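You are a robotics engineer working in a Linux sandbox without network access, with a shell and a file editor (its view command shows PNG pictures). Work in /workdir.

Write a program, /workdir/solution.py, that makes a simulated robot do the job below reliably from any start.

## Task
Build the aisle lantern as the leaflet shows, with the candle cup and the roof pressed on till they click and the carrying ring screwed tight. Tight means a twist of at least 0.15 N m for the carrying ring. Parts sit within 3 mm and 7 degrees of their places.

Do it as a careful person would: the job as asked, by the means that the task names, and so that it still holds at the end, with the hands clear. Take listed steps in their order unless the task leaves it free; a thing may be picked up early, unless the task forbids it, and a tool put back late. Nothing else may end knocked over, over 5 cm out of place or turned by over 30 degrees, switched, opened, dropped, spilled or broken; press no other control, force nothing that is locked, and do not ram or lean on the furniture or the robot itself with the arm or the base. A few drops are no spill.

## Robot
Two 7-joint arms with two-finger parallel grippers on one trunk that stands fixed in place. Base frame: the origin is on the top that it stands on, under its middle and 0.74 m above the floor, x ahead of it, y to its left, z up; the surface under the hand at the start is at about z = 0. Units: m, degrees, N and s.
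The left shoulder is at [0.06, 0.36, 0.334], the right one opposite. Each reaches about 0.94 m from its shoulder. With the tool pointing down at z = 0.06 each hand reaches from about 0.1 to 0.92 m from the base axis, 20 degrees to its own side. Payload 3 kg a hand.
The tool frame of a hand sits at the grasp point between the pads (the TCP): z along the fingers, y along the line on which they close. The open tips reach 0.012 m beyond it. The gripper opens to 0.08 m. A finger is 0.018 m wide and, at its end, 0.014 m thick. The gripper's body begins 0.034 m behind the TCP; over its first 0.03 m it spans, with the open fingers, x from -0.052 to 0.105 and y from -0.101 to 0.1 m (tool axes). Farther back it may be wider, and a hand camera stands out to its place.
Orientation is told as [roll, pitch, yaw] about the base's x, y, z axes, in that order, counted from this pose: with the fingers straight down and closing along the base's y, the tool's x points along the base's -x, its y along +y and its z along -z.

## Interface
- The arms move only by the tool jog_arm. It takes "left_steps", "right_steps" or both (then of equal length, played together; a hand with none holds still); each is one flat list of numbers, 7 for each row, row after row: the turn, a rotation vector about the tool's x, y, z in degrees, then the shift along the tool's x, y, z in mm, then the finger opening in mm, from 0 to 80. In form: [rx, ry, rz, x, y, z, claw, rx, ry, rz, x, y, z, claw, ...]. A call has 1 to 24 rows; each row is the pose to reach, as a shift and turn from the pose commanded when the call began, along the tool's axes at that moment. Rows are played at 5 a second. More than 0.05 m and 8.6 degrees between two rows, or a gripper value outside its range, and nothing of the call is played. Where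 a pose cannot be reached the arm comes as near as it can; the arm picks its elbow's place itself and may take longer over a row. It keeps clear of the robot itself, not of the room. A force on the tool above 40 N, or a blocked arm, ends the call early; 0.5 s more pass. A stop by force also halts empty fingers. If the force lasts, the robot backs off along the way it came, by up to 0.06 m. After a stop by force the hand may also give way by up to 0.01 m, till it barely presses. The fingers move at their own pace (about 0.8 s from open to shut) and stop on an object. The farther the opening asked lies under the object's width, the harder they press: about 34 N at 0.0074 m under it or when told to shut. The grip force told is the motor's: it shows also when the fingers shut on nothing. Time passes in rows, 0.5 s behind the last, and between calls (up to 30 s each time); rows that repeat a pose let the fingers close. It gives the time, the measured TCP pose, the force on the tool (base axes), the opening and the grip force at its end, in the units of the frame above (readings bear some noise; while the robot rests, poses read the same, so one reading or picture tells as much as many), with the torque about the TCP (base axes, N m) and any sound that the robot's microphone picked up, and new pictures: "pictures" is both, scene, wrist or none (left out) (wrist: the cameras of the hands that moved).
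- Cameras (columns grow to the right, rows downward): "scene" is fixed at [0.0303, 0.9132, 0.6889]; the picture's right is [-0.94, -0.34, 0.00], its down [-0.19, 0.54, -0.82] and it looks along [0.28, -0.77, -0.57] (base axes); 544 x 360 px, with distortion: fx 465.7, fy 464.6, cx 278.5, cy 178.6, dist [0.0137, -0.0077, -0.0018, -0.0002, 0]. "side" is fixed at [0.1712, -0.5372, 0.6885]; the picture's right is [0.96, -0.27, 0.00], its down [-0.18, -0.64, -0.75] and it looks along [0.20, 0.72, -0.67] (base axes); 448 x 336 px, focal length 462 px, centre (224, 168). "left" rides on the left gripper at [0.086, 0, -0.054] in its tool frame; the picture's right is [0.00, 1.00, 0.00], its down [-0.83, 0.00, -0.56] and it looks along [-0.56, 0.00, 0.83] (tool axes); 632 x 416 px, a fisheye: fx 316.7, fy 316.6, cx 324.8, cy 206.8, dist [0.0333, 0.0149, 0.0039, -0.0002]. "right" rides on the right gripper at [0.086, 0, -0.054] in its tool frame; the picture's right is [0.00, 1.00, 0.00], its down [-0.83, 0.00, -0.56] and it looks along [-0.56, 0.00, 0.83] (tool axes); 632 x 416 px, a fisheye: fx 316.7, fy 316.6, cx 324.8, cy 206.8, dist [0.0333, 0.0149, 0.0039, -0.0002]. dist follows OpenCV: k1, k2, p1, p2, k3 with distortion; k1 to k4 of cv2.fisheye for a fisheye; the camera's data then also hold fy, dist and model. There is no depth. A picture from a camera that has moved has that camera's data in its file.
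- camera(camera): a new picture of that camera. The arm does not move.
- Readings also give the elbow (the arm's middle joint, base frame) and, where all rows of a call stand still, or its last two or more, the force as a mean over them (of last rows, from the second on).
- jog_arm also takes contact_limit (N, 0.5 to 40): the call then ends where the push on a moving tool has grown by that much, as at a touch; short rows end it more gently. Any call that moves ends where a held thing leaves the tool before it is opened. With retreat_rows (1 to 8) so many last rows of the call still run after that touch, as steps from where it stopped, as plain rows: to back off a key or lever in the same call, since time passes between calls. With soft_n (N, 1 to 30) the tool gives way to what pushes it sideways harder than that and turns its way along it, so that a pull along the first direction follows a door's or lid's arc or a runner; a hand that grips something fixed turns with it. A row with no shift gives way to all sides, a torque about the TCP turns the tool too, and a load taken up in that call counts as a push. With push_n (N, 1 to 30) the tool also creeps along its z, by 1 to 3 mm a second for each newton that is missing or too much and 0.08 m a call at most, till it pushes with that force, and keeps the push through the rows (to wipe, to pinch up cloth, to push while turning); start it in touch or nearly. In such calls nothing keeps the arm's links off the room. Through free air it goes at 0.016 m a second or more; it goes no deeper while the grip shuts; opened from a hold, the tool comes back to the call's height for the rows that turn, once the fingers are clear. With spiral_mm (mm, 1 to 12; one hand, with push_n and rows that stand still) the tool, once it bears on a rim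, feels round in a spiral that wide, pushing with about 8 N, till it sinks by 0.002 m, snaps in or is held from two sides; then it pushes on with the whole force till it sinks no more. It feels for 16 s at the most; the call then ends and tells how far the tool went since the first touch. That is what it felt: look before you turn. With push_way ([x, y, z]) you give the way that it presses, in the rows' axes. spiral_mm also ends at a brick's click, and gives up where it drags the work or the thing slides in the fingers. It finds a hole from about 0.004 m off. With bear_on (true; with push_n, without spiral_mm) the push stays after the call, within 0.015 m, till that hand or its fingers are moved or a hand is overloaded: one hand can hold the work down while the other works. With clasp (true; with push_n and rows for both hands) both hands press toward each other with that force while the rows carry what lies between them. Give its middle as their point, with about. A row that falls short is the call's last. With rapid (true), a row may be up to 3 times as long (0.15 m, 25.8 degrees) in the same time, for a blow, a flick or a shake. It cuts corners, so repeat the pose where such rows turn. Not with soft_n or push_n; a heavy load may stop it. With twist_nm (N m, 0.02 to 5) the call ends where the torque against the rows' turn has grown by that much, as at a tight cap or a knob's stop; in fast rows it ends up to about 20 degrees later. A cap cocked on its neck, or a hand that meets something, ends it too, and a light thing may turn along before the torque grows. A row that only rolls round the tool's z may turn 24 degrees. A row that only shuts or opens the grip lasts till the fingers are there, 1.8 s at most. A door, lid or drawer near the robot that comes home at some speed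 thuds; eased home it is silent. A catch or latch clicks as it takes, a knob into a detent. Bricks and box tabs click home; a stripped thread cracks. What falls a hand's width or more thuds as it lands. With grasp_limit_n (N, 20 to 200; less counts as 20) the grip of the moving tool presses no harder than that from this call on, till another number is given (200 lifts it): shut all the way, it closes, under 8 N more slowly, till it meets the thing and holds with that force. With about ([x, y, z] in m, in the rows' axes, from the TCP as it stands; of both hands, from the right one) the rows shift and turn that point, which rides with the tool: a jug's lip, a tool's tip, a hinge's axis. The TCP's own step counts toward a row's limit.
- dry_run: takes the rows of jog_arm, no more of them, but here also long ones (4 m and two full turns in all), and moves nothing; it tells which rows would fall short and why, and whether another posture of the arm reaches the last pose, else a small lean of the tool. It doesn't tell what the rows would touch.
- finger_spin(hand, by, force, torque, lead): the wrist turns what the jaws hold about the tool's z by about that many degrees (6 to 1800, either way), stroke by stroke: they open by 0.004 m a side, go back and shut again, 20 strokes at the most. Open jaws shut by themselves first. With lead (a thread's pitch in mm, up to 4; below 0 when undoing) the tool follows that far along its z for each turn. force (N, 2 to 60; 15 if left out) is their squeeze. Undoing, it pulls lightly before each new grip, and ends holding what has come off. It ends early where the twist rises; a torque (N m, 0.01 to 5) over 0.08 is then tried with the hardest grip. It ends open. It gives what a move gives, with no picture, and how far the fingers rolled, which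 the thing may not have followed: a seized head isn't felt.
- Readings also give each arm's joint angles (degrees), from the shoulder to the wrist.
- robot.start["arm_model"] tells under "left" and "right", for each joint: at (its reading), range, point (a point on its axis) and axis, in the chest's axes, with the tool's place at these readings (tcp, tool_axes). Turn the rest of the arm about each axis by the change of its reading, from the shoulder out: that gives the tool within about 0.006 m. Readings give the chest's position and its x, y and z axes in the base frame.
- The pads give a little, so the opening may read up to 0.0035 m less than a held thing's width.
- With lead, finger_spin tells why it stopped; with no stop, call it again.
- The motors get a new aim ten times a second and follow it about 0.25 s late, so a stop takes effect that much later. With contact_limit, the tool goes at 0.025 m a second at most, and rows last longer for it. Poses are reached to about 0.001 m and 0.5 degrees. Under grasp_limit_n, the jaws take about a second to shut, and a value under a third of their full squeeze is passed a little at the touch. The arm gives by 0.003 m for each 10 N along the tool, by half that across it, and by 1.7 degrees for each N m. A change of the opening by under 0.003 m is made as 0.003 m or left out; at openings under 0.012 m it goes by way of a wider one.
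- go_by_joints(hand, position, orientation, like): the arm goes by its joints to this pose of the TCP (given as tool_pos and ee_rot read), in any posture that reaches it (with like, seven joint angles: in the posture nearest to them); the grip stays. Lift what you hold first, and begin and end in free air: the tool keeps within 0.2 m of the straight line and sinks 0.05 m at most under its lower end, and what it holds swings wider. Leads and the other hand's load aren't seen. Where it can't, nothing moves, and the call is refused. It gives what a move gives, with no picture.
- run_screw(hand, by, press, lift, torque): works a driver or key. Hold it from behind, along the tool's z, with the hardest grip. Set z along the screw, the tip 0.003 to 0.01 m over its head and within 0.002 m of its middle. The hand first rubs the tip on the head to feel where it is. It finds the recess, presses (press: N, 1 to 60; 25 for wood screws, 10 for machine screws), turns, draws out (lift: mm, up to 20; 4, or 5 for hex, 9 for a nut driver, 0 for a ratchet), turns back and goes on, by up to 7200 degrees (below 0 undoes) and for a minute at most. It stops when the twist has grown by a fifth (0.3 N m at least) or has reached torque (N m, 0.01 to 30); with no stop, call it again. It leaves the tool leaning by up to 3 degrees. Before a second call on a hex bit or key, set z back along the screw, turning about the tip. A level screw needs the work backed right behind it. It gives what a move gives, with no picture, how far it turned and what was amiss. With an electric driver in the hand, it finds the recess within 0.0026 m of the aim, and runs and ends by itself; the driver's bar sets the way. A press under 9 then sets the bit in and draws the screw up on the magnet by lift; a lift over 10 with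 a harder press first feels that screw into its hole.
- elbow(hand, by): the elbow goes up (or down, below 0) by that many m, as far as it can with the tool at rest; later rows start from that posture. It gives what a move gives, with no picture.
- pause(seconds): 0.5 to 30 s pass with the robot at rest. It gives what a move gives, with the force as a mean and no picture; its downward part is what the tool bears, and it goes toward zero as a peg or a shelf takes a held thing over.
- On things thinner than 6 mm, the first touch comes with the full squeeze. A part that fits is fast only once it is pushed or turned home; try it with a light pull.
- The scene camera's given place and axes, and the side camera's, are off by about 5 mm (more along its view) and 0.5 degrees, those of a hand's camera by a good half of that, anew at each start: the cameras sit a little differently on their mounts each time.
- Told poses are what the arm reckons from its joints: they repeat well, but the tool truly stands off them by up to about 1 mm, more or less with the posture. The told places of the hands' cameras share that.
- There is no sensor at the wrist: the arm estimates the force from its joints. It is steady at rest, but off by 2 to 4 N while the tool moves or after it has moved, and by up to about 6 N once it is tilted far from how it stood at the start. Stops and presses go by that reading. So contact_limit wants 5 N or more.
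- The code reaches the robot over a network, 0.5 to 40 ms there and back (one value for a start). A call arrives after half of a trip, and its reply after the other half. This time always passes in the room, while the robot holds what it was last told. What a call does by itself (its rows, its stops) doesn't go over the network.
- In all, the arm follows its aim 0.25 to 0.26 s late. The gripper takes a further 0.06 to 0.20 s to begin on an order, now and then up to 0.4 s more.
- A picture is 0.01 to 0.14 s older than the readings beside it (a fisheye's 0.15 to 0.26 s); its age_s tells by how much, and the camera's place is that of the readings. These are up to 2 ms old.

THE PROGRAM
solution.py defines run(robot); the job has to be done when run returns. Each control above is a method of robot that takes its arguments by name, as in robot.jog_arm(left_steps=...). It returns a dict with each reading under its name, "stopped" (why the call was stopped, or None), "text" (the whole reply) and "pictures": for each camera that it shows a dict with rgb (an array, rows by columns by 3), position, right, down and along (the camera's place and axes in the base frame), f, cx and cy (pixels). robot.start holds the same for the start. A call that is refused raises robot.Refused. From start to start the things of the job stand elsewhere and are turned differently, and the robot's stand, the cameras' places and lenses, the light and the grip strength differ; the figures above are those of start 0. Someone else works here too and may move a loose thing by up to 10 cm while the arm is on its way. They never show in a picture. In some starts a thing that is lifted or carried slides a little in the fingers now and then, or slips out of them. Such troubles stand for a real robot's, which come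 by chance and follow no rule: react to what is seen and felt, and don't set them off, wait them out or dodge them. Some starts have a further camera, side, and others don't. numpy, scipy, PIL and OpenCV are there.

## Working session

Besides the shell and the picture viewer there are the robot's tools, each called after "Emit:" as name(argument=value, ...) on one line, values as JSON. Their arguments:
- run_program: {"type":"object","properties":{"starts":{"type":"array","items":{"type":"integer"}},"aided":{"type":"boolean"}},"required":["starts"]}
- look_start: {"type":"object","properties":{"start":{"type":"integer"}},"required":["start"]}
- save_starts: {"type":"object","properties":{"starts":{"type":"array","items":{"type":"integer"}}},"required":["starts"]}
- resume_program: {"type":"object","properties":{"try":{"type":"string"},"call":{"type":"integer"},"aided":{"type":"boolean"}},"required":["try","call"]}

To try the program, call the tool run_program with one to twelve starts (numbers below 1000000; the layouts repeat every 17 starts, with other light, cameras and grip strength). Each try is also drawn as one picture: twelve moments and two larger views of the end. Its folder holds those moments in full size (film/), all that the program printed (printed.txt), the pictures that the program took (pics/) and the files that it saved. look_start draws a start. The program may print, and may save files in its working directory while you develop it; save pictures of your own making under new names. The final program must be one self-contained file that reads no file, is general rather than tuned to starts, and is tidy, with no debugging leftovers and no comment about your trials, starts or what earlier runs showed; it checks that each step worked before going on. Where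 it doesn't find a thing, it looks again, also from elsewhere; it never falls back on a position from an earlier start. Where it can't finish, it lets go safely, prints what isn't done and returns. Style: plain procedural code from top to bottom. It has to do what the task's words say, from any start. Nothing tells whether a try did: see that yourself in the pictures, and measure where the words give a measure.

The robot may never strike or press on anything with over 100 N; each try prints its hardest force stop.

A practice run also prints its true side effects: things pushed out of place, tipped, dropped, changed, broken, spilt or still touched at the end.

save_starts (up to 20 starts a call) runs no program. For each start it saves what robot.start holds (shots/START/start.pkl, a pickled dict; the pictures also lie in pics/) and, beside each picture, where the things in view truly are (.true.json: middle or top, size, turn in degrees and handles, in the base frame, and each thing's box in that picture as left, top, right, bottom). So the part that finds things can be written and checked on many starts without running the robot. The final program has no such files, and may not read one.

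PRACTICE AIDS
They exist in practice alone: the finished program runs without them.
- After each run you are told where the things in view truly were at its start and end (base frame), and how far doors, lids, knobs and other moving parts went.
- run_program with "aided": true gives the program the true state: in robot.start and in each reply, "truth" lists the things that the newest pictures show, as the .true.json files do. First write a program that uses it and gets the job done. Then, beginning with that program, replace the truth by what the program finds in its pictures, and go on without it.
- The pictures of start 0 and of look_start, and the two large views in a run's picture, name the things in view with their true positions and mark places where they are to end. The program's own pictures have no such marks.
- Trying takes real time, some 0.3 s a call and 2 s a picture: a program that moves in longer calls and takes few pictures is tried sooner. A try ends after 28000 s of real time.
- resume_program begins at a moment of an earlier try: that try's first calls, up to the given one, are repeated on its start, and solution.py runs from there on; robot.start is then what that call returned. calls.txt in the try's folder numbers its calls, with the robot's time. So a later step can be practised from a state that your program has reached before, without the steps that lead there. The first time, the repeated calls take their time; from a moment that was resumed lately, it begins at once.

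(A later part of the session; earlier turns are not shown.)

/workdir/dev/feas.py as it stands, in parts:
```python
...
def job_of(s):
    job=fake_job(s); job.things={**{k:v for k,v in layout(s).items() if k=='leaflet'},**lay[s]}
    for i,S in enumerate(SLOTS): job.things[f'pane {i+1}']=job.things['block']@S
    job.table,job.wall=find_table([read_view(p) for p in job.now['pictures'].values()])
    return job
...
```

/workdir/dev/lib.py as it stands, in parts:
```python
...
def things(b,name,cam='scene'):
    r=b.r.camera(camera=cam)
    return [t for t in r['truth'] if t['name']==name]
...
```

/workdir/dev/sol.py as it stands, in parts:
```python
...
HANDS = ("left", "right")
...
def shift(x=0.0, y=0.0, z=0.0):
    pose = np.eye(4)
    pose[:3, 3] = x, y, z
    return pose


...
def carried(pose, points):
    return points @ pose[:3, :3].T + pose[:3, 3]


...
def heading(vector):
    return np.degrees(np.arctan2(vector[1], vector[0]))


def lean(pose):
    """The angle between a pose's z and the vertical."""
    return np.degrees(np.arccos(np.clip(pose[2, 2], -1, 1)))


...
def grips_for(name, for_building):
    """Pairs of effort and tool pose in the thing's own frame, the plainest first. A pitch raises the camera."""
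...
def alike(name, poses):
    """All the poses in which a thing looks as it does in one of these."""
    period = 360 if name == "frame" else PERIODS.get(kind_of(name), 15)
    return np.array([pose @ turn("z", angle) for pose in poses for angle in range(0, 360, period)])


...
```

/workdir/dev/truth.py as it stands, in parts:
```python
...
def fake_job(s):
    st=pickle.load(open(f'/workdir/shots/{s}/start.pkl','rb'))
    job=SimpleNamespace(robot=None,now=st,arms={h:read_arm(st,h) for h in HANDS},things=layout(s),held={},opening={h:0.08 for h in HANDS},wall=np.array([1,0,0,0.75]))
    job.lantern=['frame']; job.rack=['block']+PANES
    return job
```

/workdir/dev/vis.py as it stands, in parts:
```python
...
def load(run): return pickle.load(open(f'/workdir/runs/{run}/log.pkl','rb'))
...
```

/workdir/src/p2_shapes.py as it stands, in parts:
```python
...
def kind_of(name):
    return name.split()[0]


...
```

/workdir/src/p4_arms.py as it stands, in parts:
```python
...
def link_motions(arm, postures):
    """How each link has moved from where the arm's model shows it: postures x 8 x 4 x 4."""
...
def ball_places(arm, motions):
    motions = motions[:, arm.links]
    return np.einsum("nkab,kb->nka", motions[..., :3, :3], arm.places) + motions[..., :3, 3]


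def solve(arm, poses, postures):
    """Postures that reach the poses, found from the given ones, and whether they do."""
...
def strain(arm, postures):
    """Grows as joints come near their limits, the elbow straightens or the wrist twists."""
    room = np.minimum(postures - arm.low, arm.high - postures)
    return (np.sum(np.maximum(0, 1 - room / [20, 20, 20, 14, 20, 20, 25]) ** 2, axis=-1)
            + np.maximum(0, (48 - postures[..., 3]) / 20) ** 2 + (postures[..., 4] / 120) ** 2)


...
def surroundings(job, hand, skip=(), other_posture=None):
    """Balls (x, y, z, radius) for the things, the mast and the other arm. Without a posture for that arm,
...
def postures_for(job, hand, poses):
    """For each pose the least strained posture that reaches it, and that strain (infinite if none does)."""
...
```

```bash
cd /workdir; cat src/p5_world.py src/p6_plan.py
```

```text
# ---------------------------------------------------------------- keeping track of the things

STATIONS = {"left": (0.36, 0.27, 0.36), "right": (0.33, -0.13, 0.36)}
PANES = ["pane 1", "pane 2", "pane 3", "pane 4"]


def group_of(job, name):
    """The things that move along with this one."""
    return next((group for group in (job.lantern, job.rack) if name in group), [name])


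def relocate(job, name, pose):
    change = pose @ inverse(job.things[name])
    for member in group_of(job, name):
        job.things[member] = change @ job.things[member]


def standing(job, but=()):
    """The shapes and poses of the things that are not in a hand."""
    held = [load.name for load in job.held.values()]
    return [(shape_of(name), pose) for name, pose in job.things.items() if name not in held and name not in but]


def footprints(job, but):
    """Points of the table that other things and the robot stand on."""
    feet = [grid_of(arm.points[0, :2], 0.05, 0.02) for arm in job.arms.values()] + [grid_of(np.zeros(2), 0.03, 0.02)]
    return np.vstack(feet + [carried(pose, form.shell)[:, :2] for form, pose in standing(job, but)])


def measure_load(view, load):
    """Finds how a held thing sits between the fingers now; it may have slid or swung in them."""
    form = shape_of(load.name)
    spread = (0.002, 0.0004, 0.002, 0.01, 0.04, 0.01)
    pose, match = fit(view, form, view.tool @ load.in_tool, view.tool, spread, view.blockers)
    if match < 0.45:
        for x, z, pitch in itertools.product((0, -0.004, 0.004), (0, 0.004, 0.008), (0, -3, 3, -7, 7)):
            guess = view.tool @ shift(x, 0, z) @ turn("y", pitch) @ load.in_tool
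            other, other_match = fit(view, form, guess, view.tool, spread, view.blockers)
            if other_match > match + 0.03:
                pose, match = other, other_match
    if match > 0.2:
        load.in_tool = inverse(view.tool) @ pose
    return match


def take_view(job, hand):
    """A picture from the camera of a hand at rest."""
    job.now = job.robot.pause(seconds=0.5)
    check_loads(job)
    view = read_view(job.robot.camera(camera=hand)["pictures"][hand])
    view.hand, view.tool = hand, tool_of(job, hand)
    view.camera = view.tool @ job.mounts[hand]
    view.blockers = [(hand_shape(job.now[hand + "_grip_width"]), view.tool)]
    if hand in job.held:
        load = job.held[hand]
        measure_load(view, load)
        view.blockers.append((shape_of(load.name), view.tool @ load.in_tool))
    view.maps = colour_maps(view, table_behind(view, job.table, view.blockers))
    return view


def identify(job, views, name, rest, middle, reach, angles):
    """The pose at which the thing best explains colours and edges in the views, or None if it does so nowhere."""
    form = shape_of(name)
    whole = form
    if name == "block":
        whole = block_with([inverse(job.things[name]) @ job.things[pane] for pane in job.rack[1:]]
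                           if name in job.things else SLOTS)
    guesses = search(views, whole, rest, middle, reach, angles, footprints(job, group_of(job, name)))
    best, best_score = None, 0.75
    for guess in ([job.things[name]] if name in job.things else []) + guesses:
        view = max(views, key=lambda view: likeness([view], whole, guess[None])[0] / distance(guess, view.camera))
        change = guess @ inverse(job.things.get(name, guess))
        riders = [(shape_of(rider), change @ job.things[rider]) for rider in group_of(job, name)
                  if rider != name and rider in job.things]
        pose, match = fit_on_table(view, form, guess, view.blockers + riders + standing(job, group_of(job, name)),
                                   kind_of(name) in PERIODS)
        score = match + likeness(views, whole, pose[None])[0]
        if score > best_score:
            best, best_score = pose, score + 0.02
    return best


def locate(job, views, name):
    """Looks for a thing round the place where it was last. Returns whether it was found."""
    pose = job.things[name]
    middle = carried(pose, (shape_of(name).low + shape_of(name).high) / 2)[:2]
    angles = (0, -12, 12, -24, 24, -36, 36) if kind_of(name) in PERIODS else (0,)
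    pose = identify(job, views, name, pose, middle, 0.12, angles)
    if pose is not None:
        relocate(job, name, pose)
    return pose is not None


def discover(job, views, name):
    """Looks for a thing all over the table. Returns whether it was found."""
    rest = RING_LYING if name == "ring" else np.eye(4)
    angles = np.arange(0, PERIODS.get(kind_of(name), 1), 30 if name == "ring" else 15)
    pose = identify(job, views, name, rest, (0.38, 0.05), (0.38, 0.6), angles)
    if pose is not None:
        job.things[name] = pose
    return pose is not None


def look_round(job, hand, place):
    """Four views from a place over the table, with the wrist rolled on by a quarter turn each time."""
    arm = job.arms[hand]
    postures, costs = postures_for(job, hand, (shift(*place) @ DOWN)[None])
    if np.isinf(costs[0]):
        return []
    postures = np.repeat(postures, 4, axis=0)
    postures[:, 6] = (arm.low[6] + arm.high[6]) / 2 + np.array([-135, -45, 45, 135])
    travel(job, hand, None, postures)
    views = [take_view(job, hand)]
    for posture in postures[1:]:
        follow(job, hand, posture)
        views.append(take_view(job, hand))
    return views


def set_mount(job, hand, mount, views):
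    job.mounts[hand] = mount
    for view in views:
        view.camera = view.tool @ mount
        view.maps = colour_maps(view, table_behind(view, job.table, view.blockers))


def first_survey(job):
    """Finds the table and every thing on it, and how the cameras sit on the hands."""
    views = {hand: look_round(job, hand, STATIONS[hand]) for hand in HANDS}
    everything = views["left"] + views["right"]
    job.table, job.wall = find_table(everything)
    for hand in HANDS:
        mounts = [mount_by_fingers(view, job.now[hand + "_grip_width"]) for view in views[hand][:2]]
        set_mount(job, hand, max(mounts, key=lambda result: result[1])[0], views[hand])
    names = [name for name in SHAPES if name != "pane"]
    missing = [name for name in names if not discover(job, everything, name)]
    for hand in HANDS:
        set_mount(job, hand, tilt_of_camera(views[hand], job.things) @ job.mounts[hand], views[hand])
    for hand, place in (("right", (0.42, 0.1, 0.33)), ("left", (0.42, 0.4, 0.36)), ("right", (0.42, -0.32, 0.33))):
        if missing:
            everything += look_round(job, hand, place)
            missing = [name for name in missing if not discover(job, everything, name)]
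    if set(missing) - {"leaflet"}:
        raise Trouble("cannot find the " + ", the ".join(missing))
    job.rack += PANES
    job.things.update({pane: job.things["block"] @ slot for pane, slot in zip(PANES, SLOTS)})


def find_again(job, name):
    """Looks from several places for a thing that is not where it was."""
    views = []
    first, second = HANDS if job.things[name][1, 3] > 0.05 else HANDS[::-1]
    for hand, place in ((first, STATIONS[first]), (second, STATIONS[second]), ("right", (0.42, 0.1, 0.36))):
        views += look_round(job, hand, place)
        if locate(job, views, name) or (len(views) > 4 and group_of(job, name) == [name] and discover(job, views, name)):
            return
    raise Trouble(f"cannot find the {name}")


# ---------------------------------------------------------------- choosing grips

LIFT = 0.14
# For each thing: its width where it is gripped, the opening before the grip and the squeeze in N.
GRIPPED = {"frame": (0.014, 0.034, 200), "cup": (0.0445, 0.062, 200), "candle": (0.0355, 0.054, 20),
           "pane": (0.003, 0.022, 200), "roof": (0.0356, 0.056, 200), "hood": (0.0535, 0.072, 200),
           "ring": (0.027, 0.044, 200)}


def grips_for(name, for_building):
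    """Pairs of effort and tool pose in the thing's own frame, the plainest first. A pitch raises the camera."""
    kind = kind_of(name)
    if kind == "frame":
        return [(0, turn("z", corner) @ shift(0.052, 0.052, 0.124) @ turn("z", yaw) @ DOWN)
                for corner in QUARTERS for yaw in QUARTERS]
    if kind == "ring":
        grips = [(pitch / 30, shift(0, -0.0054, 0.0155) @ turn("yz", (pitch, yaw)))
                 for yaw, pitch in ((-90, 0), (90, 30), (90, 45))]
        if not for_building:
            grips += [(1 + pitch / 30, shift(0, -0.0345, 0.0135) @ turn("yz", (pitch, yaw)))
                      for pitch in (0, 20, 40) for yaw in (-120, -90, -60, 60, 90, 120)]
        return [(effort, inverse(RING_LYING) @ grip @ DOWN) for effort, grip in sorted(grips, key=lambda grip: grip[0])]
    height = {"cup": 0.038, "candle": 0.036, "pane": 0.114, "roof": 0.063, "hood": 0.013}[kind]
    pitches = (0,) if for_building and kind in ("cup", "candle", "roof") else (0, 15, 30, 42, 52)
    grips = [(pitch / 30 + abs(aside) * 40, shift(aside, 0, height) @ turn("y", pitch) @ DOWN)
             for pitch in pitches for aside in ((0, 0.02, -0.02) if kind == "pane" else (0,))]
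    return sorted(grips, key=lambda grip: grip[0])


def alike(name, poses):
    """All the poses in which a thing looks as it does in one of these."""
    period = 360 if name == "frame" else PERIODS.get(kind_of(name), 15)
    return np.array([pose @ turn("z", angle) for pose in poses for angle in range(0, 360, period)])


def height_over(goal):
    """From how far up a thing is lowered to a goal, so that it clears the frame's posts."""
    return max(0.08, 0.16 - goal[2, 3])


def best_reach(job, hand, name, poses, grip, height):
    """The easiest of the thing's poses at which to hold it in that grip, coming down from that height, or None."""
    tools = poses @ grip
    postures, costs = postures_for(job, hand, tools)
    paths = [postures]
    for part in (0.5, 1):
        postures, reached = solve(job.arms[hand], shift(z=part * height) @ tools, postures)
        costs = np.where(reached, np.maximum(costs, strain(job.arms[hand], postures)), np.inf)
        paths.insert(0, postures)
    costs += np.abs(postures - posture_of(job, hand)).mean(axis=1) / 500
    around = surroundings(job, hand, [name])
    best = None
    for index in np.argsort(costs):
        if costs[index] >= (best.cost if best else 2.5):
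            break
        path = np.array(paths)[:, index]
        gap = clearance(job, hand, path, around, GRIPPED[kind_of(name)][1]).min()
        cost = costs[index] + 0.01 / np.clip(gap, 1e-4, 0.03) - 1 / 3
        if gap > 0.003 and cost < (best.cost if best else np.inf):
            best = SimpleNamespace(hand=hand, cost=cost, pose=poses[index], tool=tools[index], postures=path)
    return best


def plan_grip(job, name, pose, goals, hands=HANDS, for_building=True):
    """The easiest way to grip a thing at that pose with which it can also be put at one of the goals, or None."""
    best = None
    for (effort, grip), hand in itertools.product(grips_for(name, for_building), hands):
        if best and best.cost < effort + 0.15:
            break
        plan = best_reach(job, hand, name, alike(name, [pose]), grip, LIFT)
        if plan and goals:
            arrival = best_reach(job, hand, name, alike(name, goals), grip, height_over(goals[0]))
            plan.cost += arrival.cost if arrival else np.inf
        if plan and plan.cost + effort < (best.cost if best else np.inf):
            best = plan
            best.cost += effort
    return best


def free_places(job, name):
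    """Poses at which a thing can be put aside, the roomiest first."""
    if kind_of(name) == "pane":
        slots = [job.things["block"] @ slot for slot in SLOTS]
        return [slot for slot in slots if all(distance(slot, job.things[pane]) > 0.02 for pane in job.rack[1:])]
    places = grid_of((0.4, 0.05), (0.2, 0.4), 0.02)
    room = cKDTree(footprints(job, [name])).query(places)[0] - 1.42 * shape_of(name).high[0]
    room = np.minimum(room, np.min(-places @ job.table[:, :2].T - job.table[:, 2], axis=1) - 0.12)
    merit = np.minimum(room, 0.08) - 0.15 * np.linalg.norm(places - (0.38, 0), axis=1)
    chosen = []
    for index in np.argsort(-merit):
        if room[index] > 0.02 and all(np.linalg.norm(places[index] - other) > 0.07 for other in chosen):
            chosen.append(places[index])
    if name == "ring":
        return [shift(*place) @ turn("z", yaw) @ RING_LYING for place in chosen[:5] for yaw in QUARTERS]
    return [shift(*place) for place in chosen[:8]]


def roomier_place(job):
    """The pose to slide the frame to if the hands have no room round it between the arms and the mast, or None."""
    frame = job.things["frame"]
    steps = grid_of(np.zeros(2), 0.15, 0.006)
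    places = frame[:2, 3] + steps
    posts = np.array([arm.points[0, :2] for arm in job.arms.values()] + [(0, 0)])
    lack = np.max(np.array([0.275, 0.275, 0.25]) - cdist(places, posts), axis=1).clip(0)
    here = np.argmin(np.linalg.norm(steps, axis=1))
    others = np.vstack([carried(inverse(frame) @ pose, form.shell) for form, pose in standing(job, job.lantern)])
    tree = cKDTree(others[:, :2])
    gaps = np.min([tree.query(part * steps @ frame[:2, :2], p=np.inf)[0] for part in np.linspace(0, 1, 12)], axis=0)
    free = gaps > min(0.08, gaps[here] - 0.001)
    best = np.argmin(np.where(free, 5 * lack + np.linalg.norm(steps, axis=1), np.inf))
    return shift(*steps[best]) @ frame if lack[here] - lack[best] > 0.012 else None


def plan_screwing(job, hand):
    """Postures with the tool upright over the stud, the wrist rolled from one end of its range to the other in the
    way that tightens, or None if the hand has no room for that."""
    arm = job.arms[hand]
    plan = best_reach(job, hand, "ring", alike("hood", [job.things["frame"]]), shift(z=0.253) @ DOWN, 0.08)
    if plan is None or plan.cost > 1.5:
        return None
    postures = np.repeat(plan.postures[-1:], 31, axis=0)
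    postures[:, 6] = np.linspace(arm.low[6] + 12, arm.high[6] - 12, 31)[::int(np.sign(arm.axes[6] @ arm.tool[:3, 2]))]
    return postures if clearance(job, hand, postures, surroundings(job, hand, ["ring"])).min() > 0.003 else None
```

```bash
cd /workdir; echo ------; cat dev/feas.py dev/harness.py dev/truth.py dev/build.py; echo -----; cat solution.py
```

```text
------
from vis import *
import sys,time
lay=pickle.load(open('layouts.pkl','rb'))
def job_of(s):
    job=fake_job(s); job.things={**{k:v for k,v in layout(s).items() if k=='leaflet'},**lay[s]}
    for i,S in enumerate(SLOTS): job.things[f'pane {i+1}']=job.things['block']@S
    job.table,job.wall=find_table([read_view(p) for p in job.now['pictures'].values()])
    return job
def d(p): return 'NONE' if p is None else f'{p.hand[0]}{p.cost:.1f}/{180-lean(p.tool):.0f}'
def step(job,name,goals,hands=HANDS):
    p=plan_grip(job,name,job.things[name],goals,hands)
    if p: return d(p),p
    for i,spot in enumerate(free_places(job,name)):
        b=plan_grip(job,name,spot,goals,hands); a=b and plan_grip(job,name,job.things[name],[spot],for_building=False)
        if a: return f'[{d(a)}>{i}>{d(b)}]',b
    return '[FAIL]',None
def simulate(job):
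    out=''; G=roomier_place(job)
    if G is not None:
        out+=f'slide {distance(G,job.things["frame"])*100:.0f}cm {d(plan_grip(job,"frame",job.things["frame"],[G]))} '; relocate(job,'frame',G)
    F=job.things['frame']; grooves=[F@g for g in GROOVES]
    for name,z in [('cup',.018),('candle',.051)]+[(p,0) for p in PANES]+[('roof',.135),('hood',.203)]:
        goals=grooves if z==0 else [F@shift(z=z)]
        t,p=step(job,name,goals); out+=f'{name[:2]} {t} '
        G=goals[0]
        if z==0:
            job.rack.remove(name)
            if p:
                G=best_reach(job,p.hand,name,alike(name,goals),inverse(p.pose)@p.tool,height_over(G)).pose
            grooves=[g for g in grooves if distance(g,G)>0.01]
        job.things[name]=G; job.lantern.append(name)
    givers=[OTHER[h] for h in HANDS if plan_screwing(job,h) is not None]
    return out+f'ring {givers} '+step(job,'ring',[],givers)[0]
if __name__=='__main__':
  for s in eval(sys.argv[1]):
    t0=time.time(); print(s,simulate(job_of(s)),round(time.time()-t0),flush=True)
import pickle,time,numpy as np
LOG=[]; TAG=['']
class Spy:
    def __init__(s,r,verbose=False):
        s._r=r; s.start=r.start; s.Refused=r.Refused; s.last=r.start; s.v=verbose; s.truth=[]
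    def __getattr__(s,n):
        f=getattr(s._r,n)
        def call(**k):
            r=f(**k)
            if 'left_tool_pos' in r: s.last=r
            for c,p in (r.get('pictures') or {}).items():
                LOG.append((TAG[0],c,{**s.last,**r,'pictures':{c:p}}))
                s.truth=r.get('truth') or []
            if n=='go_by_joints' and 'like' in k:
                d=np.array(r[k['hand']+'_joint angles'])-k['like']
                if np.abs(d).max()>4: print('  [posture off]',k['hand'],np.round(k['like']),np.round(d))
            if n=='jog_arm':
                ex=[l[:150] for l in r['text'].split('\n') if l.startswith('heard') or 'out of reach' in l]
                if ex and s.v: print('  [jog]',r['time_s'],ex)
            return r
        return call
def save(): pickle.dump(LOG,open('log.pkl','wb'))
import json,glob,pickle,numpy as np
import sol
from sol import *
NAMES={'lantern frame':'frame','votive candle':'candle','lantern pane':'pane','chimney hood':'hood','candle cup':'cup','lantern roof':'roof','carrying ring':'ring','leaflet':'leaflet','pane block':'block'}
def true_pose(t):
    k=NAMES[t['name']]; c=t['centre']
    if k=='ring' and t['tilt']>20:
        R=turn('z',t['yaw'])@turn('x',t['tilt'])
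        return shift(*c)@R@shift(z=-0.0275)
    return shift(c[0],c[1],c[2]-t['size'][2]/2 if k!='leaflet' else 0)@turn('z',t['yaw'])
def true_things(ts):
    out={}; n=0
    for t in ts:
        if t['name'] not in NAMES: continue
        k=NAMES[t['name']]
        if k=='pane': n+=1; k=f'pane {n}'
        out[k]=true_pose(t)
    return out
def layout(s):
    best={}; panes=[]
    for f in sorted(glob.glob(f'/workdir/shots/{s%17}/pics/*.true.json')):
        for t in json.load(open(f))['things']:
            if t['name']=='lantern pane':
                if not any(p['centre']==t['centre'] for p in panes): panes.append(t)
            else: best[t['name']]=t
    return true_things(list(best.values())+panes)
def fake_job(s):
    st=pickle.load(open(f'/workdir/shots/{s}/start.pkl','rb'))
    job=SimpleNamespace(robot=None,now=st,arms={h:read_arm(st,h) for h in HANDS},things=layout(s),held={},opening={h:0.08 for h in HANDS},wall=np.array([1,0,0,0.75]))
    job.lantern=['frame']; job.rack=['block']+PANES
    return job
import glob,sys
src=''.join(open(f).read() for f in sorted(glob.glob('/workdir/src/p[0-9]*.py')))
open('/workdir/dev/sol.py','w').write(src)
if len(sys.argv)>1 and sys.argv[1]=='final': open('/workdir/solution.py','w').write(src)
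print(len(src.splitlines()),'lines')
-----
import sys,os,traceback
sys.path.insert(0,'/workdir/dev')
from truth import *
import harness as H, pickle
def run(robot):
    try: main(H.Spy(robot,True))
    except Exception: traceback.print_exc(file=sys.stdout)
    H.save()
def main(robot):
    s=int(os.getcwd().split('start')[-1]); st=robot.start
    job=SimpleNamespace(robot=robot,now=st,arms={h:read_arm(st,h) for h in HANDS},things={},held={},opening={h:0.08 for h in HANDS})
    job.wall=find_table([read_view(p) for p in st['pictures'].values()])[1]
    job.things=pickle.load(open('/workdir/dev/layouts.pkl','rb'))[s]
    for h in HANDS:
        T=tool_of(job,h); move_freely(job,h,shift(z=0.4-T[2,3])@T)
    h='right'
    def truth():
        r=robot.camera(camera=h); return true_things(r['truth']).get('frame')
    for rep in range(2):
        F=job.things['frame']
        poses=np.array([F@turn('z',a)@shift(0.052,0.052,0.124)@turn('z',b)@DOWN for a in QUARTERS for b in QUARTERS])
        q,c=postures_for(job,h,poses); g=clearance(job,h,q,surroundings(job,h,['frame']),0.03)
        k=np.argmax(np.where(c<0.5,g,-1)); print(poses[k][:3,3],g[k])
        up=shift(z=0.08)@poses[k]; qu=solve(job.arms[h],up[None],q[k][None])[0]
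        set_opening(job,h,0.034); travel(job,h,up,qu); robot.pause(seconds=2); job.things['frame']=truth()
        if distance(F,job.things['frame'])<0.002: break
    print(move(job,h,poses[k],contact_limit=8)); set_opening(job,h,0); print(job.now['right_grip_width'],job.now['right_ft_force']); truth()
    d=(0.04,-0.06) if s==6 else (0.07,0.05)
    G=shift(*d)@F@turn('z',0 if s==6 else 35)
    print(move(job,h,shift(z=0.0005)@G@inverse(F)@poses[k],0.04),job.now['right_ft_force'],job.now['right_ft_torque']); P=truth(); print(np.round(difference(G,P),4))
    set_opening(job,h,0.034); move(job,h,shift(z=0.1)@tool_of(job,h)); print(np.round(difference(G,truth()),4))
```

```bash
cd /workdir; cat dev/ringtest.py; cat dev/vis.py; cat dev/sheet.py
```

```text
import sys,os
sys.path.insert(0,'/workdir/dev')
from lib import *
def run(robot):
    b=Bot(robot); h='right'
    T={t['name']:t for t in robot.start['truth']}
    def see(tag,cam):
        b.snap(cam,tag)
        for t in b.log[-1][2]['truth']: T[t['name']]=t
    def tr(n):
        t=T[n]; print('   ',n,t['centre'],t['yaw'],t['tilt'],t['foot_top_z'])
    def fine(h,p,R=None,**k):
        b.move(h,p,R,hold=1,**k); b.move(h,p,R,hold=1)
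    b.move('left',[0.4,0.4,0.42],rpy(0,0,0))
    b.move(h,[0.4,-0.3,0.35],rpy(0,0,0),grip=80)
    # hood onto the roof where it stands
    c=T['chimney hood']['centre']
    for k in range(3):
        b.move(h,[c[0],c[1],0.3],rpy(0,0,0),grip=70); b.move(h,[c[0],c[1],0.12],hold=5); see('hood',h); c=T['chimney hood']['centre']
        fine(h,[c[0],c[1],0.0128]); b.set_grip(h,0,1); b.show(h,'hood gripped'); r=b.move(h,[c[0],c[1],0.3]); b.show(h,'up'); see('held',h); tr('chimney hood'); c=T['chimney hood']['centre']
        if not r['stopped']: break
    fc=T['lantern roof']['centre']
    b.move(h,[fc[0],fc[1],0.3],rpy(0,0,60)); fine(h,[fc[0],fc[1],0.115]); see('over',h); tr('chimney hood'); tr('lantern roof')
    b.move(h,[fc[0],fc[1],0.075],contact_limit=5,step=0.003); b.show(h,'touch'); see('touch',h); tr('chimney hood')
    if b.pose(h)[0][2]>0.09:
        b.note(robot.jog_arm(right_steps=[0,0,0,0,0,0,0]*5,push_n=8,spiral_mm=4)); b.show(h,'spiral'); see('sp',h); tr('chimney hood')
    b.set_grip(h,75,1); b.move(h,[fc[0],fc[1],0.13]); see('after',h); tr('chimney hood'); b.move(h,[fc[0],fc[1],0.3]); b.move(h,[0.4,-0.3,0.35],rpy(0,0,0))
    for k in range(2):
        t=T['carrying ring']; az=t['yaw']-90; a=np.array([np.cos(np.radians(az)),np.sin(np.radians(az)),0])
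        nut=np.array(t['centre'])-0.0205*a; nut[2]=0.0155
        b.move(h,[nut[0],nut[1],0.15],rpy(0,0,az),grip=45,hold=5); see('ring',h)
    fine(h,nut); b.set_grip(h,0,1); b.show(h,'ring gripped'); see('gripped',h); b.move(h,[nut[0],nut[1],0.3]); see('held',h); tr('carrying ring')
    s17,c17=np.sin(np.radians(17)),np.cos(np.radians(17))
    RA=Rot.from_euler('x',62,degrees=True).as_matrix()@rpy(0,0,90); pA=np.array([0.38,-0.03,0.33])
    b.joints(h,pA,RA); b.show(h,'present'); print(b.last['right_joint angles']); see('present',h); tr('carrying ring')
    ax=RA@np.array([-c17,0,s17]); nn=RA@np.array([s17,0,c17])
    RB=np.column_stack([np.cross(nn,-ax),nn,-ax])
    if RB[0,0]>0: RB=RB@np.diag([-1,-1,1])
    b.joints('left',pA+ax*0.11,RB); print(b.last['left_joint angles']); b.set_grip('left',24,1); see('taker','left')
    fine('left',pA+ax*0.065,RB); see('taker','left')
    fine('left',pA+ax*0.038,RB); see('taker','left'); see('taker',h)
    b.set_grip('left',0,1); b.show('left','took'); b.show(h); b.set_grip(h,45,1); b.move('left',pA+ax*0.12); see('took','left'); tr('carrying ring')
    b.joints(h,[0.4,-0.3,0.35],rpy(0,0,0))
    h='left'
    b.move(h,[fc[0],fc[1],0.3],rpy(0,0,-90)); fine(h,[fc[0],fc[1],0.155]); see('over',h); tr('carrying ring'); tr('lantern roof')
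    for k in range(2):
        d=np.array(T['carrying ring']['centre'])-np.array(T['lantern roof']['centre'])
        p=b.pose(h)[0]-[d[0],d[1],0]; fine(h,p); see('over',h); tr('carrying ring')
    watch(b,'right',[fc[0],fc[1],0.09],[(0.25,80,30),(0.28,80,35),(0.3,80,45)])
    b.move(h,[p[0],p[1],0.12],contact_limit=5,step=0.003); b.show(h,'touch'); see('touch',h); see('touch','right'); tr('carrying ring')
    b.save()
    for k in range(14):
        rows=[[0,0,18*(i+1),0,0,0,0] for i in range(10)]
        b.note(robot.jog_arm(left_steps=[v for r in rows for v in r],push_n=6,twist_nm=0.25)); b.show(h,'turn'); see('turn',h); tr('carrying ring'); tr('lantern roof')
        if b.last['stopped']: break
        b.set_grip(h,60,1); b.move(h,b.pose(h)[0],b.pose(h)[1]@Rot.from_euler('z',-90,degrees=True).as_matrix(),turn=20); b.move(h,b.pose(h)[0],b.pose(h)[1]@Rot.from_euler('z',-90,degrees=True).as_matrix(),turn=20,hold=1)
        b.set_grip(h,0,1); b.show(h,'regrip')
        b.save()
    see('end','right'); b.save()
from truth import *
from sheet import sheet
np.set_printoptions(precision=4,suppress=True,linewidth=200)
def load(run): return pickle.load(open(f'/workdir/runs/{run}/log.pkl','rb'))
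def view_of(e):
    v=read_view(e[2]["pictures"][e[1]]); v.rgb=e[2]["pictures"][e[1]]["rgb"]; return v
def tool_in(e,h=None):
    h=h or e[1]; return shift(*e[2][h+'_tool_pos'])@turn('xyz',e[2][h+'_ee_rot'])@DOWN
def ortho(view,T,hx,hy,res,grid=0.005):
    a=np.arange(-hx,hx,res); b=np.arange(hy,-hy,-res)
    P=carried(T,np.dstack([*np.meshgrid(a,b),np.zeros((len(b),len(a)))]))
    uv=pixels_of(view,P).astype(np.float32)
    im=cv2.remap(np.ascontiguousarray(view.rgb[...,::-1]),uv,None,cv2.INTER_CUBIC)
    if grid:
        for v in np.arange(-np.floor(hx/grid),np.floor(hx/grid)+1)*grid:
            for w in np.arange(-np.floor(hy/grid),np.floor(hy/grid)+1)*grid:
                cv2.circle(im,(int(round((v+hx)/res)),int(round((hy-w)/res))),3 if abs(v)+abs(w)<1e-9 else 1,(255,0,0),-1)
    return im
def overlay(view,pts,scale=4,pad=15,box=None,colors=None):
    uv=pixels_of(view,pts)
    if box is None:
        lo=np.maximum(uv.min(0)-pad,0).astype(int); hi=np.minimum(uv.max(0)+pad,view.rgb.shape[1::-1]).astype(int)
    else: lo,hi=np.array(box[:2]),np.array(box[2:])
    im=np.ascontiguousarray(view.rgb[lo[1]:hi[1],lo[0]:hi[0],::-1])
    if scale>20: scale=scale/max(im.shape[:2])
    im=cv2.resize(im,None,fx=scale,fy=scale,interpolation=cv2.INTER_CUBIC)
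    for i,p in enumerate((uv-lo+0.5)*scale-0.5):
        cv2.circle(im,(int(round(p[0]*16)),int(round(p[1]*16))),12,(0,255,0) if colors is None else colors[i],-1,cv2.LINE_AA,4)
    return im
def survey_log(s): return load(f'018_start{s}' if s<9 else f'019_start{s}')
def survey_truth(L):
    best={}; panes=[]
    for e in L:
        for t in e[2]['truth']:
            if t['name']=='lantern pane':
                if not any(p['centre']==t['centre'] for p in panes): panes.append(t)
            else: best[t['name']]=t
    return true_things(list(best.values())+panes)
import sys,pickle,cv2,numpy as np
def sheet(ims,out,cols=3,scale=1.0,labels=None):
    ims=[cv2.resize(i,None,fx=scale,fy=scale,interpolation=cv2.INTER_CUBIC if scale>=1 else cv2.INTER_AREA) for i in ims]
    H=max(i.shape[0] for i in ims);W=max(i.shape[1] for i in ims)
    rows=(len(ims)+cols-1)//cols
    S=np.zeros((H*rows,W*cols,3),np.uint8)
    for k,i in enumerate(ims):
        y,x=k//cols*H,k%cols*W
        S[y:y+i.shape[0],x:x+i.shape[1]]=i
        cv2.putText(S,str(labels[k] if labels else k),(x+5,y+20),0,0.6,(0,255,0),2)
    cv2.imwrite(out,S)
if __name__=='__main__':
    L=pickle.load(open(sys.argv[1],'rb'))
    idx=eval(sys.argv[2]) if len(sys.argv)>2 and sys.argv[2]!='all' else range(len(L))
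    cols=int(sys.argv[3]) if len(sys.argv)>3 else 3
    sc=float(sys.argv[4]) if len(sys.argv)>4 else 1
    crop=eval(sys.argv[5]) if len(sys.argv)>5 else None
    ims=[L[i][2]['pictures'][L[i][1]]['rgb'][...,::-1] for i in idx]
    if crop: ims=[i[crop[1]:crop[3],crop[0]:crop[2]] for i in ims]
    sheet(ims,'view/s.png',cols,sc,[f'{i} {L[i][0]}' for i in idx])
```

View /workdir/start0/pics/000_scene.png

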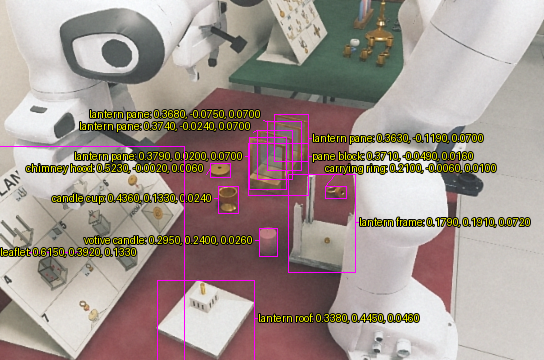

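```bash
cd /workdir/dev; export OMP_NUM_THREADS=1 OPENBLAS_NUM_THREADS=1; python3 build.py; python3 - <<'E'
from vis import *
lay=pickle.load(open('layouts.pkl','rb'))
for s in range(17):
    print(s,' '.join(f"{k[:3]}({v[0,3]:.2f},{v[1,3]:.2f}"+(f",{heading(v[:3,2] if k=='ring' else v[:3,0]):.0f})" if k in('ring','frame','block') else ')') for k,v in lay[s].items() if not k.startswith('pane')))
job=fake_job(0)
for h in HANDS: print(job.arms[h].points,job.arms[h].low,job.arms[h].high)
E
(python3 feas.py "[0,2,3,4]" > /tmp/f1.txt &  python3 feas.py "[5,9,15,6]" > /tmp/f2.txt; wait); cat /tmp/f1.txt /tmp/f2.txt
```

```text
1129 lines
0 fra(0.18,0.19,-88) can(0.29,0.24) hoo(0.52,-0.00) cup(0.44,0.13) roo(0.34,0.45) rin(0.19,0.01,-34) lea(0.61,0.39) blo(0.37,-0.05,-96)
1 fra(0.32,0.02,5) can(0.22,0.20) hoo(0.19,-0.11) cup(0.39,0.18) roo(0.36,0.39) rin(0.47,-0.04,-49) lea(0.62,0.24) blo(0.39,-0.17,-85)
2 fra(0.27,0.11,96) can(0.21,0.27) hoo(0.10,-0.15) cup(0.44,0.17) roo(0.39,0.37) rin(0.10,0.12,139) lea(0.59,0.45) blo(0.38,-0.09,-79)
3 fra(0.24,-0.10,-174) can(0.47,0.05) hoo(0.33,-0.34) cup(0.21,0.30) roo(0.34,0.16) rin(0.25,-0.41,-80) lea(0.63,0.18) blo(0.52,-0.23,-120)
4 fra(0.25,0.08,101) can(0.26,0.31) hoo(0.29,-0.26) cup(0.07,0.18) roo(0.39,0.29) rin(0.30,-0.08,154) lea(0.63,0.27) blo(0.50,-0.15,-115)
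5 fra(0.37,0.25,87) can(0.22,0.34) hoo(0.24,0.19) cup(0.17,0.42) roo(0.38,0.43) rin(0.20,-0.14,83) lea(0.58,0.52) blo(0.41,-0.03,-77)
6 fra(0.14,0.19,-82) can(0.16,0.49) hoo(0.33,0.18) cup(0.46,0.06) roo(0.38,0.49) rin(0.08,-0.12,47) lea(0.60,0.48) blo(0.32,0.02,-92)
7 fra(0.41,0.17,90) can(0.41,0.39) hoo(0.47,-0.24) cup(0.23,0.11) roo(0.27,0.32) rin(0.47,-0.02,-16) lea(0.61,0.51) blo(0.38,-0.07,-86)
8 fra(0.29,0.01,-102) can(0.50,0.14) hoo(0.28,-0.23) cup(0.31,0.38) roo(0.37,0.26) rin(0.24,0.14,94) lea(0.64,0.37) blo(0.45,-0.12,-92)
9 fra(0.40,0.20,60) can(0.24,0.28) hoo(0.19,0.14) cup(0.17,0.27) roo(0.28,0.45) rin(0.43,-0.03,143) lea(0.55,0.54) blo(0.28,-0.04,-63)
10 fra(0.14,0.12,-131) can(0.33,0.43) hoo(0.37,0.21) cup(0.47,0.13) roo(0.52,0.39) rin(0.15,-0.07,155) blo(0.30,-0.02,-169)
11 fra(0.21,0.01,88) can(0.40,0.11) hoo(0.48,-0.26) cup(0.22,0.19) roo(0.38,0.33) rin(0.32,-0.05,-64) lea(0.61,0.36) blo(0.44,-0.10,-92)
12 fra(0.33,0.13,-9) can(0.21,0.20) hoo(0.48,0.20) cup(0.21,0.31) roo(0.40,0.35) rin(0.12,0.13,-20) lea(0.65,0.33) blo(0.30,-0.06,-91)
13 fra(0.18,0.10,61) can(0.36,0.43) hoo(0.35,0.21) cup(0.45,0.27) roo(0.23,0.47) rin(0.24,-0.09,140) lea(0.61,0.49) blo(0.37,-0.09,-69)
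14 fra(0.35,0.17,40) can(0.32,0.34) hoo(0.43,-0.07) cup(0.51,0.13) roo(0.52,0.35) rin(0.11,0.09,-27) blo(0.19,-0.03,-126)
15 fra(0.23,0.11,-159) can(0.16,0.24) hoo(0.38,-0.22) cup(0.29,0.31) roo(0.26,0.49) rin(0.44,-0.16,5) blo(0.39,0.03,-88) lea(0.64,0.46)
16 fra(0.19,0.16,-74) can(0.35,0.36) hoo(0.29,0.32) cup(0.34,0.12) roo(0.55,0.36) rin(0.11,-0.06,89) lea(0.71,0.21) blo(0.25,-0.12,-151)
[[ 0.0601  0.3599  0.3339]
 [ 0.0601  0.3599  0.3339]
 [-0.0447  0.3266  0.6302]
 [ 0.029   0.3502  0.6589]
 [ 0.3774  0.4615  0.5157]
 [ 0.3774  0.4615  0.5157]
 [ 0.4611  0.4882  0.4087]] [-164.  -99. -164.    6. -164.  -33. -209.] [164.  99. 164. 174. 164. 179. 119.]
[[ 0.0601 -0.3601  0.3339]
 [ 0.0601 -0.3601  0.3339]
 [ 0.1122 -0.3273  0.6439]
 [ 0.1769 -0.2787  0.6279]
 [ 0.4713 -0.0562  0.4933]
 [ 0.4713 -0.0562  0.4933]
 [ 0.5412 -0.0029  0.3863]] [-164.  -99. -164.    6. -164.  -33. -209.] [164.  99. 164. 174. 164. 179. 119.]
0 slide 8cm r0.1/0 cu r0.5/0 ca r2.0/0 pa r0.9/0 pa r0.9/0 pa r0.9/0 pa l1.6/15 ro l2.1/0 ho r0.3/0 ring ['right', 'left'] [l4.1/40>1>r0.1/0] 7
2 cu r0.5/0 ca r1.5/0 pa r0.9/0 pa r0.9/0 pa r0.9/0 pa r0.2/0 ro r0.3/0 ho l1.1/15 ring ['right', 'left'] [FAIL] 25
3 cu [r2.4/42>0>l0.5/0] ca l0.9/0 pa l0.9/0 pa l0.9/0 pa l0.9/0 pa l0.2/0 ro l0.3/0 ho l0.3/0 ring ['right', 'left'] [r3.7/40>0>r1.1/30] 9
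4 cu [l3.3/30>0>r0.5/0] ca r1.9/0 pa r0.9/0 pa r0.9/0 pa r0.9/0 pa r0.2/0 ro r0.1/0 ho l0.4/0 ring ['right', 'left'] l1.2/30 6
5 cu [l3.9/52>0>r0.5/0] ca [FAIL] pa r0.9/0 pa r0.9/0 pa r0.9/0 pa r0.2/0 ro l0.7/0 ho r1.1/15 ring ['right', 'left'] l0.4/0 26
9 cu [FAIL] ca r1.0/0 pa r0.9/0 pa r0.9/0 pa r0.9/0 pa l0.2/0 ro [l1.3/30>0>l0.1/0] ho r0.3/0 ring ['right', 'left'] r0.3/0 19
15 cu r0.7/0 ca [FAIL] pa r0.9/0 pa r0.9/0 pa r0.9/0 pa r0.5/0 ro [l1.3/30>0>l0.8/0] ho r0.4/0 ring ['right', 'left'] r0.2/0 17
6 slide 7cm r0.5/0 cu r0.8/0 ca [l2.0/42>0>r0.8/0] pa r1.0/0 pa r1.0/0 pa r1.8/15 pa l1.7/15 ro [l0.3/0>0>r0.8/0] ho r1.3/15 ring ['right', 'left'] [l3.4/0>0>l0.3/0] 8
```

```bash
cd /workdir/dev; export OMP_NUM_THREADS=1 OPENBLAS_NUM_THREADS=1; cat > dbg.py <<'E'
from feas import *
def parts(job,hand,postures,around,opening):
    arm=job.arms[hand]; half=opening/2
    fingers = [(-0.01, 0.01, side * half, side * (half + width), back, front) for side in (-1, 1)
               for width, back, front in ((0.015, -0.007, 0.012), (0.021, -0.015, -0.007), (0.028, -0.034, -0.015))]
    boxes = np.vstack([HAND_BOXES, fingers]).reshape(-1, 3, 2)
    middles, halves = boxes.mean(axis=2), np.abs(np.diff(boxes, axis=2)[:, :, 0]) / 2
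    signs = np.array(list(itertools.product((-1, 1), repeat=3)))
    corners = (middles[:, None] + halves[:, None] * signs).reshape(-1, 3)
    motions = link_motions(arm, postures)
    outer, inner = (arm.links >= 3) & (arm.links <= 6), arm.links <= 2
    out=[]
    for tool, balls in zip(motions[:, 7] @ arm.tool, ball_places(arm, motions)):
        own = np.column_stack([balls[inner], arm.radii[inner]])
        points = np.vstack([around, own])
        local = (points[:, :3] - tool[:3, 3]) @ tool[:3, :3]
        g=np.linalg.norm(np.maximum(np.abs(local[:, None] - middles) - halves, 0),axis=2)-points[:,3:]
        i,j=np.unravel_index(np.argmin(g),g.shape)
        c=cdist(balls[outer], around[:, :3]) - around[:, 3] - arm.radii[outer, None]
        a,b=np.unravel_index(np.argmin(c),c.shape)
        placed=carried(tool,corners)
        opts=[(g[i,j],f'box{j} {np.round(points[i],2)}'),(c[a,b],f'link{arm.links[outer][a]} {np.round(around[b],2)}'),
          (np.min(cdist(balls[arm.links == 6], own[:, :3]) - own[:, 3] - arm.radii[arm.links == 6, None]),'own'),(np.min(balls[outer, 2] - arm.radii[outer]),'armtable'),(np.min(placed[:8 * len(HAND_BOXES), 2]),'handtable')]
        out.append(min(opts))
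    return out
def why(job,name,LIFT=0.14):
    for (effort,grip),hand in itertools.product(grips_for(name,False),HANDS):
        tools=alike(name,[job.things[name]])@grip
        q,c=postures_for(job,hand,tools); paths=[q]
        for part in (0.5,1):
            q,r=solve(job.arms[hand],shift(z=part*LIFT)@tools,q); c=np.where(r,np.maximum(c,strain(job.arms[hand],q)),np.inf); paths.append(q)
        around=surroundings(job,hand,[name]); res=[]
        for i in np.flatnonzero(c<4):
            p=parts(job,hand,np.array(paths)[:,i],around,GRIPPED[kind_of(name)][1])
            res.append((min(p)[0],c[i],heading(tools[i][:3,0]),p))
        if res:
            b=max(res,key=lambda r:r[0]); print(hand[0],f'lean {180-lean(tools[0]):.0f} gap {b[0]:.3f} c {b[1]:.1f} camdir {b[2]:.0f}',[f'{g:.3f} {t}' for g,t in b[3]])
        else: print(hand[0],f'lean {180-lean(tools[0]):.0f} unreachable')
if __name__=='__main__':
    s=int(sys.argv[1]); job=job_of(s)
    for n in sys.argv[3:]: job.things.pop(n)
    why(job,sys.argv[2])
E
python3 dbg.py 9 cup; echo; python3 dbg.py 5 candle cup; echo; python3 dbg.py 15 candle cup
```

```text
l lean 0 unreachable
r lean 0 gap -0.018 c 0.0 camdir -180 ['-0.018 box1 [0.06 0.36 0.14 0.1 ]', '-0.018 box1 [0.06 0.36 0.2  0.1 ]', '-0.018 box1 [0.06 0.36 0.26 0.1 ]']
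l lean 15 unreachable
r lean 15 gap -0.014 c 0.2 camdir 90 ['-0.014 box0 [0.06 0.36 0.08 0.1 ]', '-0.014 box0 [0.06 0.36 0.14 0.1 ]', '-0.013 box1 [0.06 0.36 0.26 0.1 ]']
l lean 30 unreachable
r lean 30 gap -0.009 c 0.0 camdir -180 ['-0.009 box9 [0.06 0.36 0.   0.12]', '-0.008 box3 [0.06 0.36 0.2  0.1 ]', '-0.009 box3 [0.06 0.36 0.26 0.1 ]']
l lean 42 gap 0.000 c 0.7 camdir 120 ['0.000 box11 [0.22 0.27 0.05 0.  ]', '0.015 box3 [0.06 0.36 0.2  0.08]', '0.000 box3 [0.12 0.35 0.33 0.07]']
r lean 42 gap -0.004 c 0.2 camdir 135 ['-0.004 box3 [0.06 0.36 0.14 0.1 ]', '-0.004 box3 [0.06 0.36 0.2  0.1 ]', '-0.003 box3 [0.06 0.36 0.26 0.1 ]']
l lean 52 gap 0.000 c 0.4 camdir 105 ['0.000 box11 [0.23 0.26 0.05 0.  ]', '0.030 box1 [0.32 0.17 0.14 0.  ]', '0.034 box3 [0.06 0.36 0.26 0.08]']
r lean 52 gap 0.000 c 0.3 camdir 120 ['0.000 box11 [0.22 0.27 0.05 0.  ]', '0.012 box3 [0.06 0.36 0.2  0.1 ]', '0.014 box3 [0.06 0.36 0.26 0.1 ]']

l lean 0 unreachable
r lean 0 gap -0.022 c 0.8 camdir 118 ['-0.022 box1 [0.06 0.36 0.14 0.1 ]', '-0.022 box1 [0.06 0.36 0.2  0.1 ]', '-0.022 box1 [0.06 0.36 0.26 0.1 ]']
l lean 15 unreachable
r lean 15 gap -0.005 c 0.9 camdir 118 ['-0.005 box0 [0.06 0.36 0.08 0.1 ]', '-0.005 box0 [0.06 0.36 0.14 0.1 ]', '-0.004 box1 [0.06 0.36 0.26 0.1 ]']
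l lean 30 gap -0.002 c 0.9 camdir 163 ['-0.002 link6 [0.32 0.31 0.14 0.  ]', '0.014 box5 [0.33 0.3  0.14 0.  ]', '0.002 box3 [0.12 0.38 0.33 0.07]']
r lean 30 gap 0.000 c 0.5 camdir 118 ['0.000 box1 [0.32 0.3  0.12 0.  ]', '0.005 box0 [0.06 0.36 0.14 0.1 ]', '0.006 box0 [0.06 0.36 0.2  0.1 ]']
l lean 42 gap 0.000 c 1.2 camdir 103 ['0.000 box1 [0.32 0.3  0.12 0.  ]', '0.000 box0 [0.32 0.3  0.14 0.  ]', '0.010 box0 [0.06 0.36 0.2  0.08]']
r lean 42 gap 0.000 c 0.3 camdir -167 ['0.000 box1 [0.32 0.3  0.12 0.  ]', '0.005 box1 [0.32 0.3  0.14 0.  ]', '0.017 box3 [0.06 0.36 0.26 0.1 ]']
l lean 52 gap 0.000 c 0.1 camdir -167 ['0.000 box1 [0.32 0.3  0.12 0.  ]', '0.000 box1 [0.32 0.3  0.14 0.  ]', '0.040 box2 [0.32 0.31 0.14 0.  ]']
r lean 52 gap -0.006 c 0.8 camdir 103 ['-0.006 box0 [0.06 0.36 0.08 0.1 ]', '-0.006 box0 [0.06 0.36 0.14 0.1 ]', '-0.005 box0 [0.06 0.36 0.2  0.1 ]']

l lean 0 unreachable
r lean 0 gap -0.014 c 0.0 camdir -50 ['-0.014 box5 [0.06 0.36 0.14 0.1 ]', '-0.014 box5 [0.06 0.36 0.26 0.1 ]', '-0.012 box5 [0.06 0.36 0.26 0.1 ]']
l lean 15 unreachable
r lean 15 gap -0.001 c 0.0 camdir 175 ['-0.001 box9 [0.06 0.36 0.   0.12]', '0.000 box0 [0.16 0.14 0.14 0.  ]', '-0.001 box3 [0.06 0.36 0.26 0.1 ]']
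l lean 30 unreachable
r lean 30 gap -0.001 c 0.0 camdir 175 ['-0.001 box9 [0.06 0.36 0.   0.12]', '0.000 box0 [0.16 0.14 0.14 0.  ]', '0.004 box3 [0.06 0.36 0.26 0.1 ]']
l lean 42 gap -0.000 c 0.8 camdir 175 ['0.000 box5 [0.27 0.17 0.08 0.  ]', '0.000 box0 [0.16 0.14 0.14 0.  ]', '-0.000 box3 [0.08 0.31 0.33 0.07]']
r lean 42 gap -0.001 c 0.1 camdir 175 ['-0.001 box9 [0.06 0.36 0.   0.12]', '0.000 box0 [0.16 0.14 0.14 0.  ]', '0.014 box3 [0.06 0.36 0.26 0.1 ]']
l lean 52 gap 0.000 c 0.2 camdir 115 ['0.000 box5 [0.27 0.17 0.08 0.  ]', '0.000 box5 [0.25 0.17 0.14 0.  ]', '0.038 box2 [0.16 0.14 0.14 0.  ]']
r lean 52 gap -0.000 c 0.1 camdir 175 ['-0.000 box9 [0.06 0.36 0.   0.12]', '0.000 box5 [0.25 0.17 0.14 0.  ]', '0.021 box9 [0.06 0.36 0.2  0.1 ]']
```

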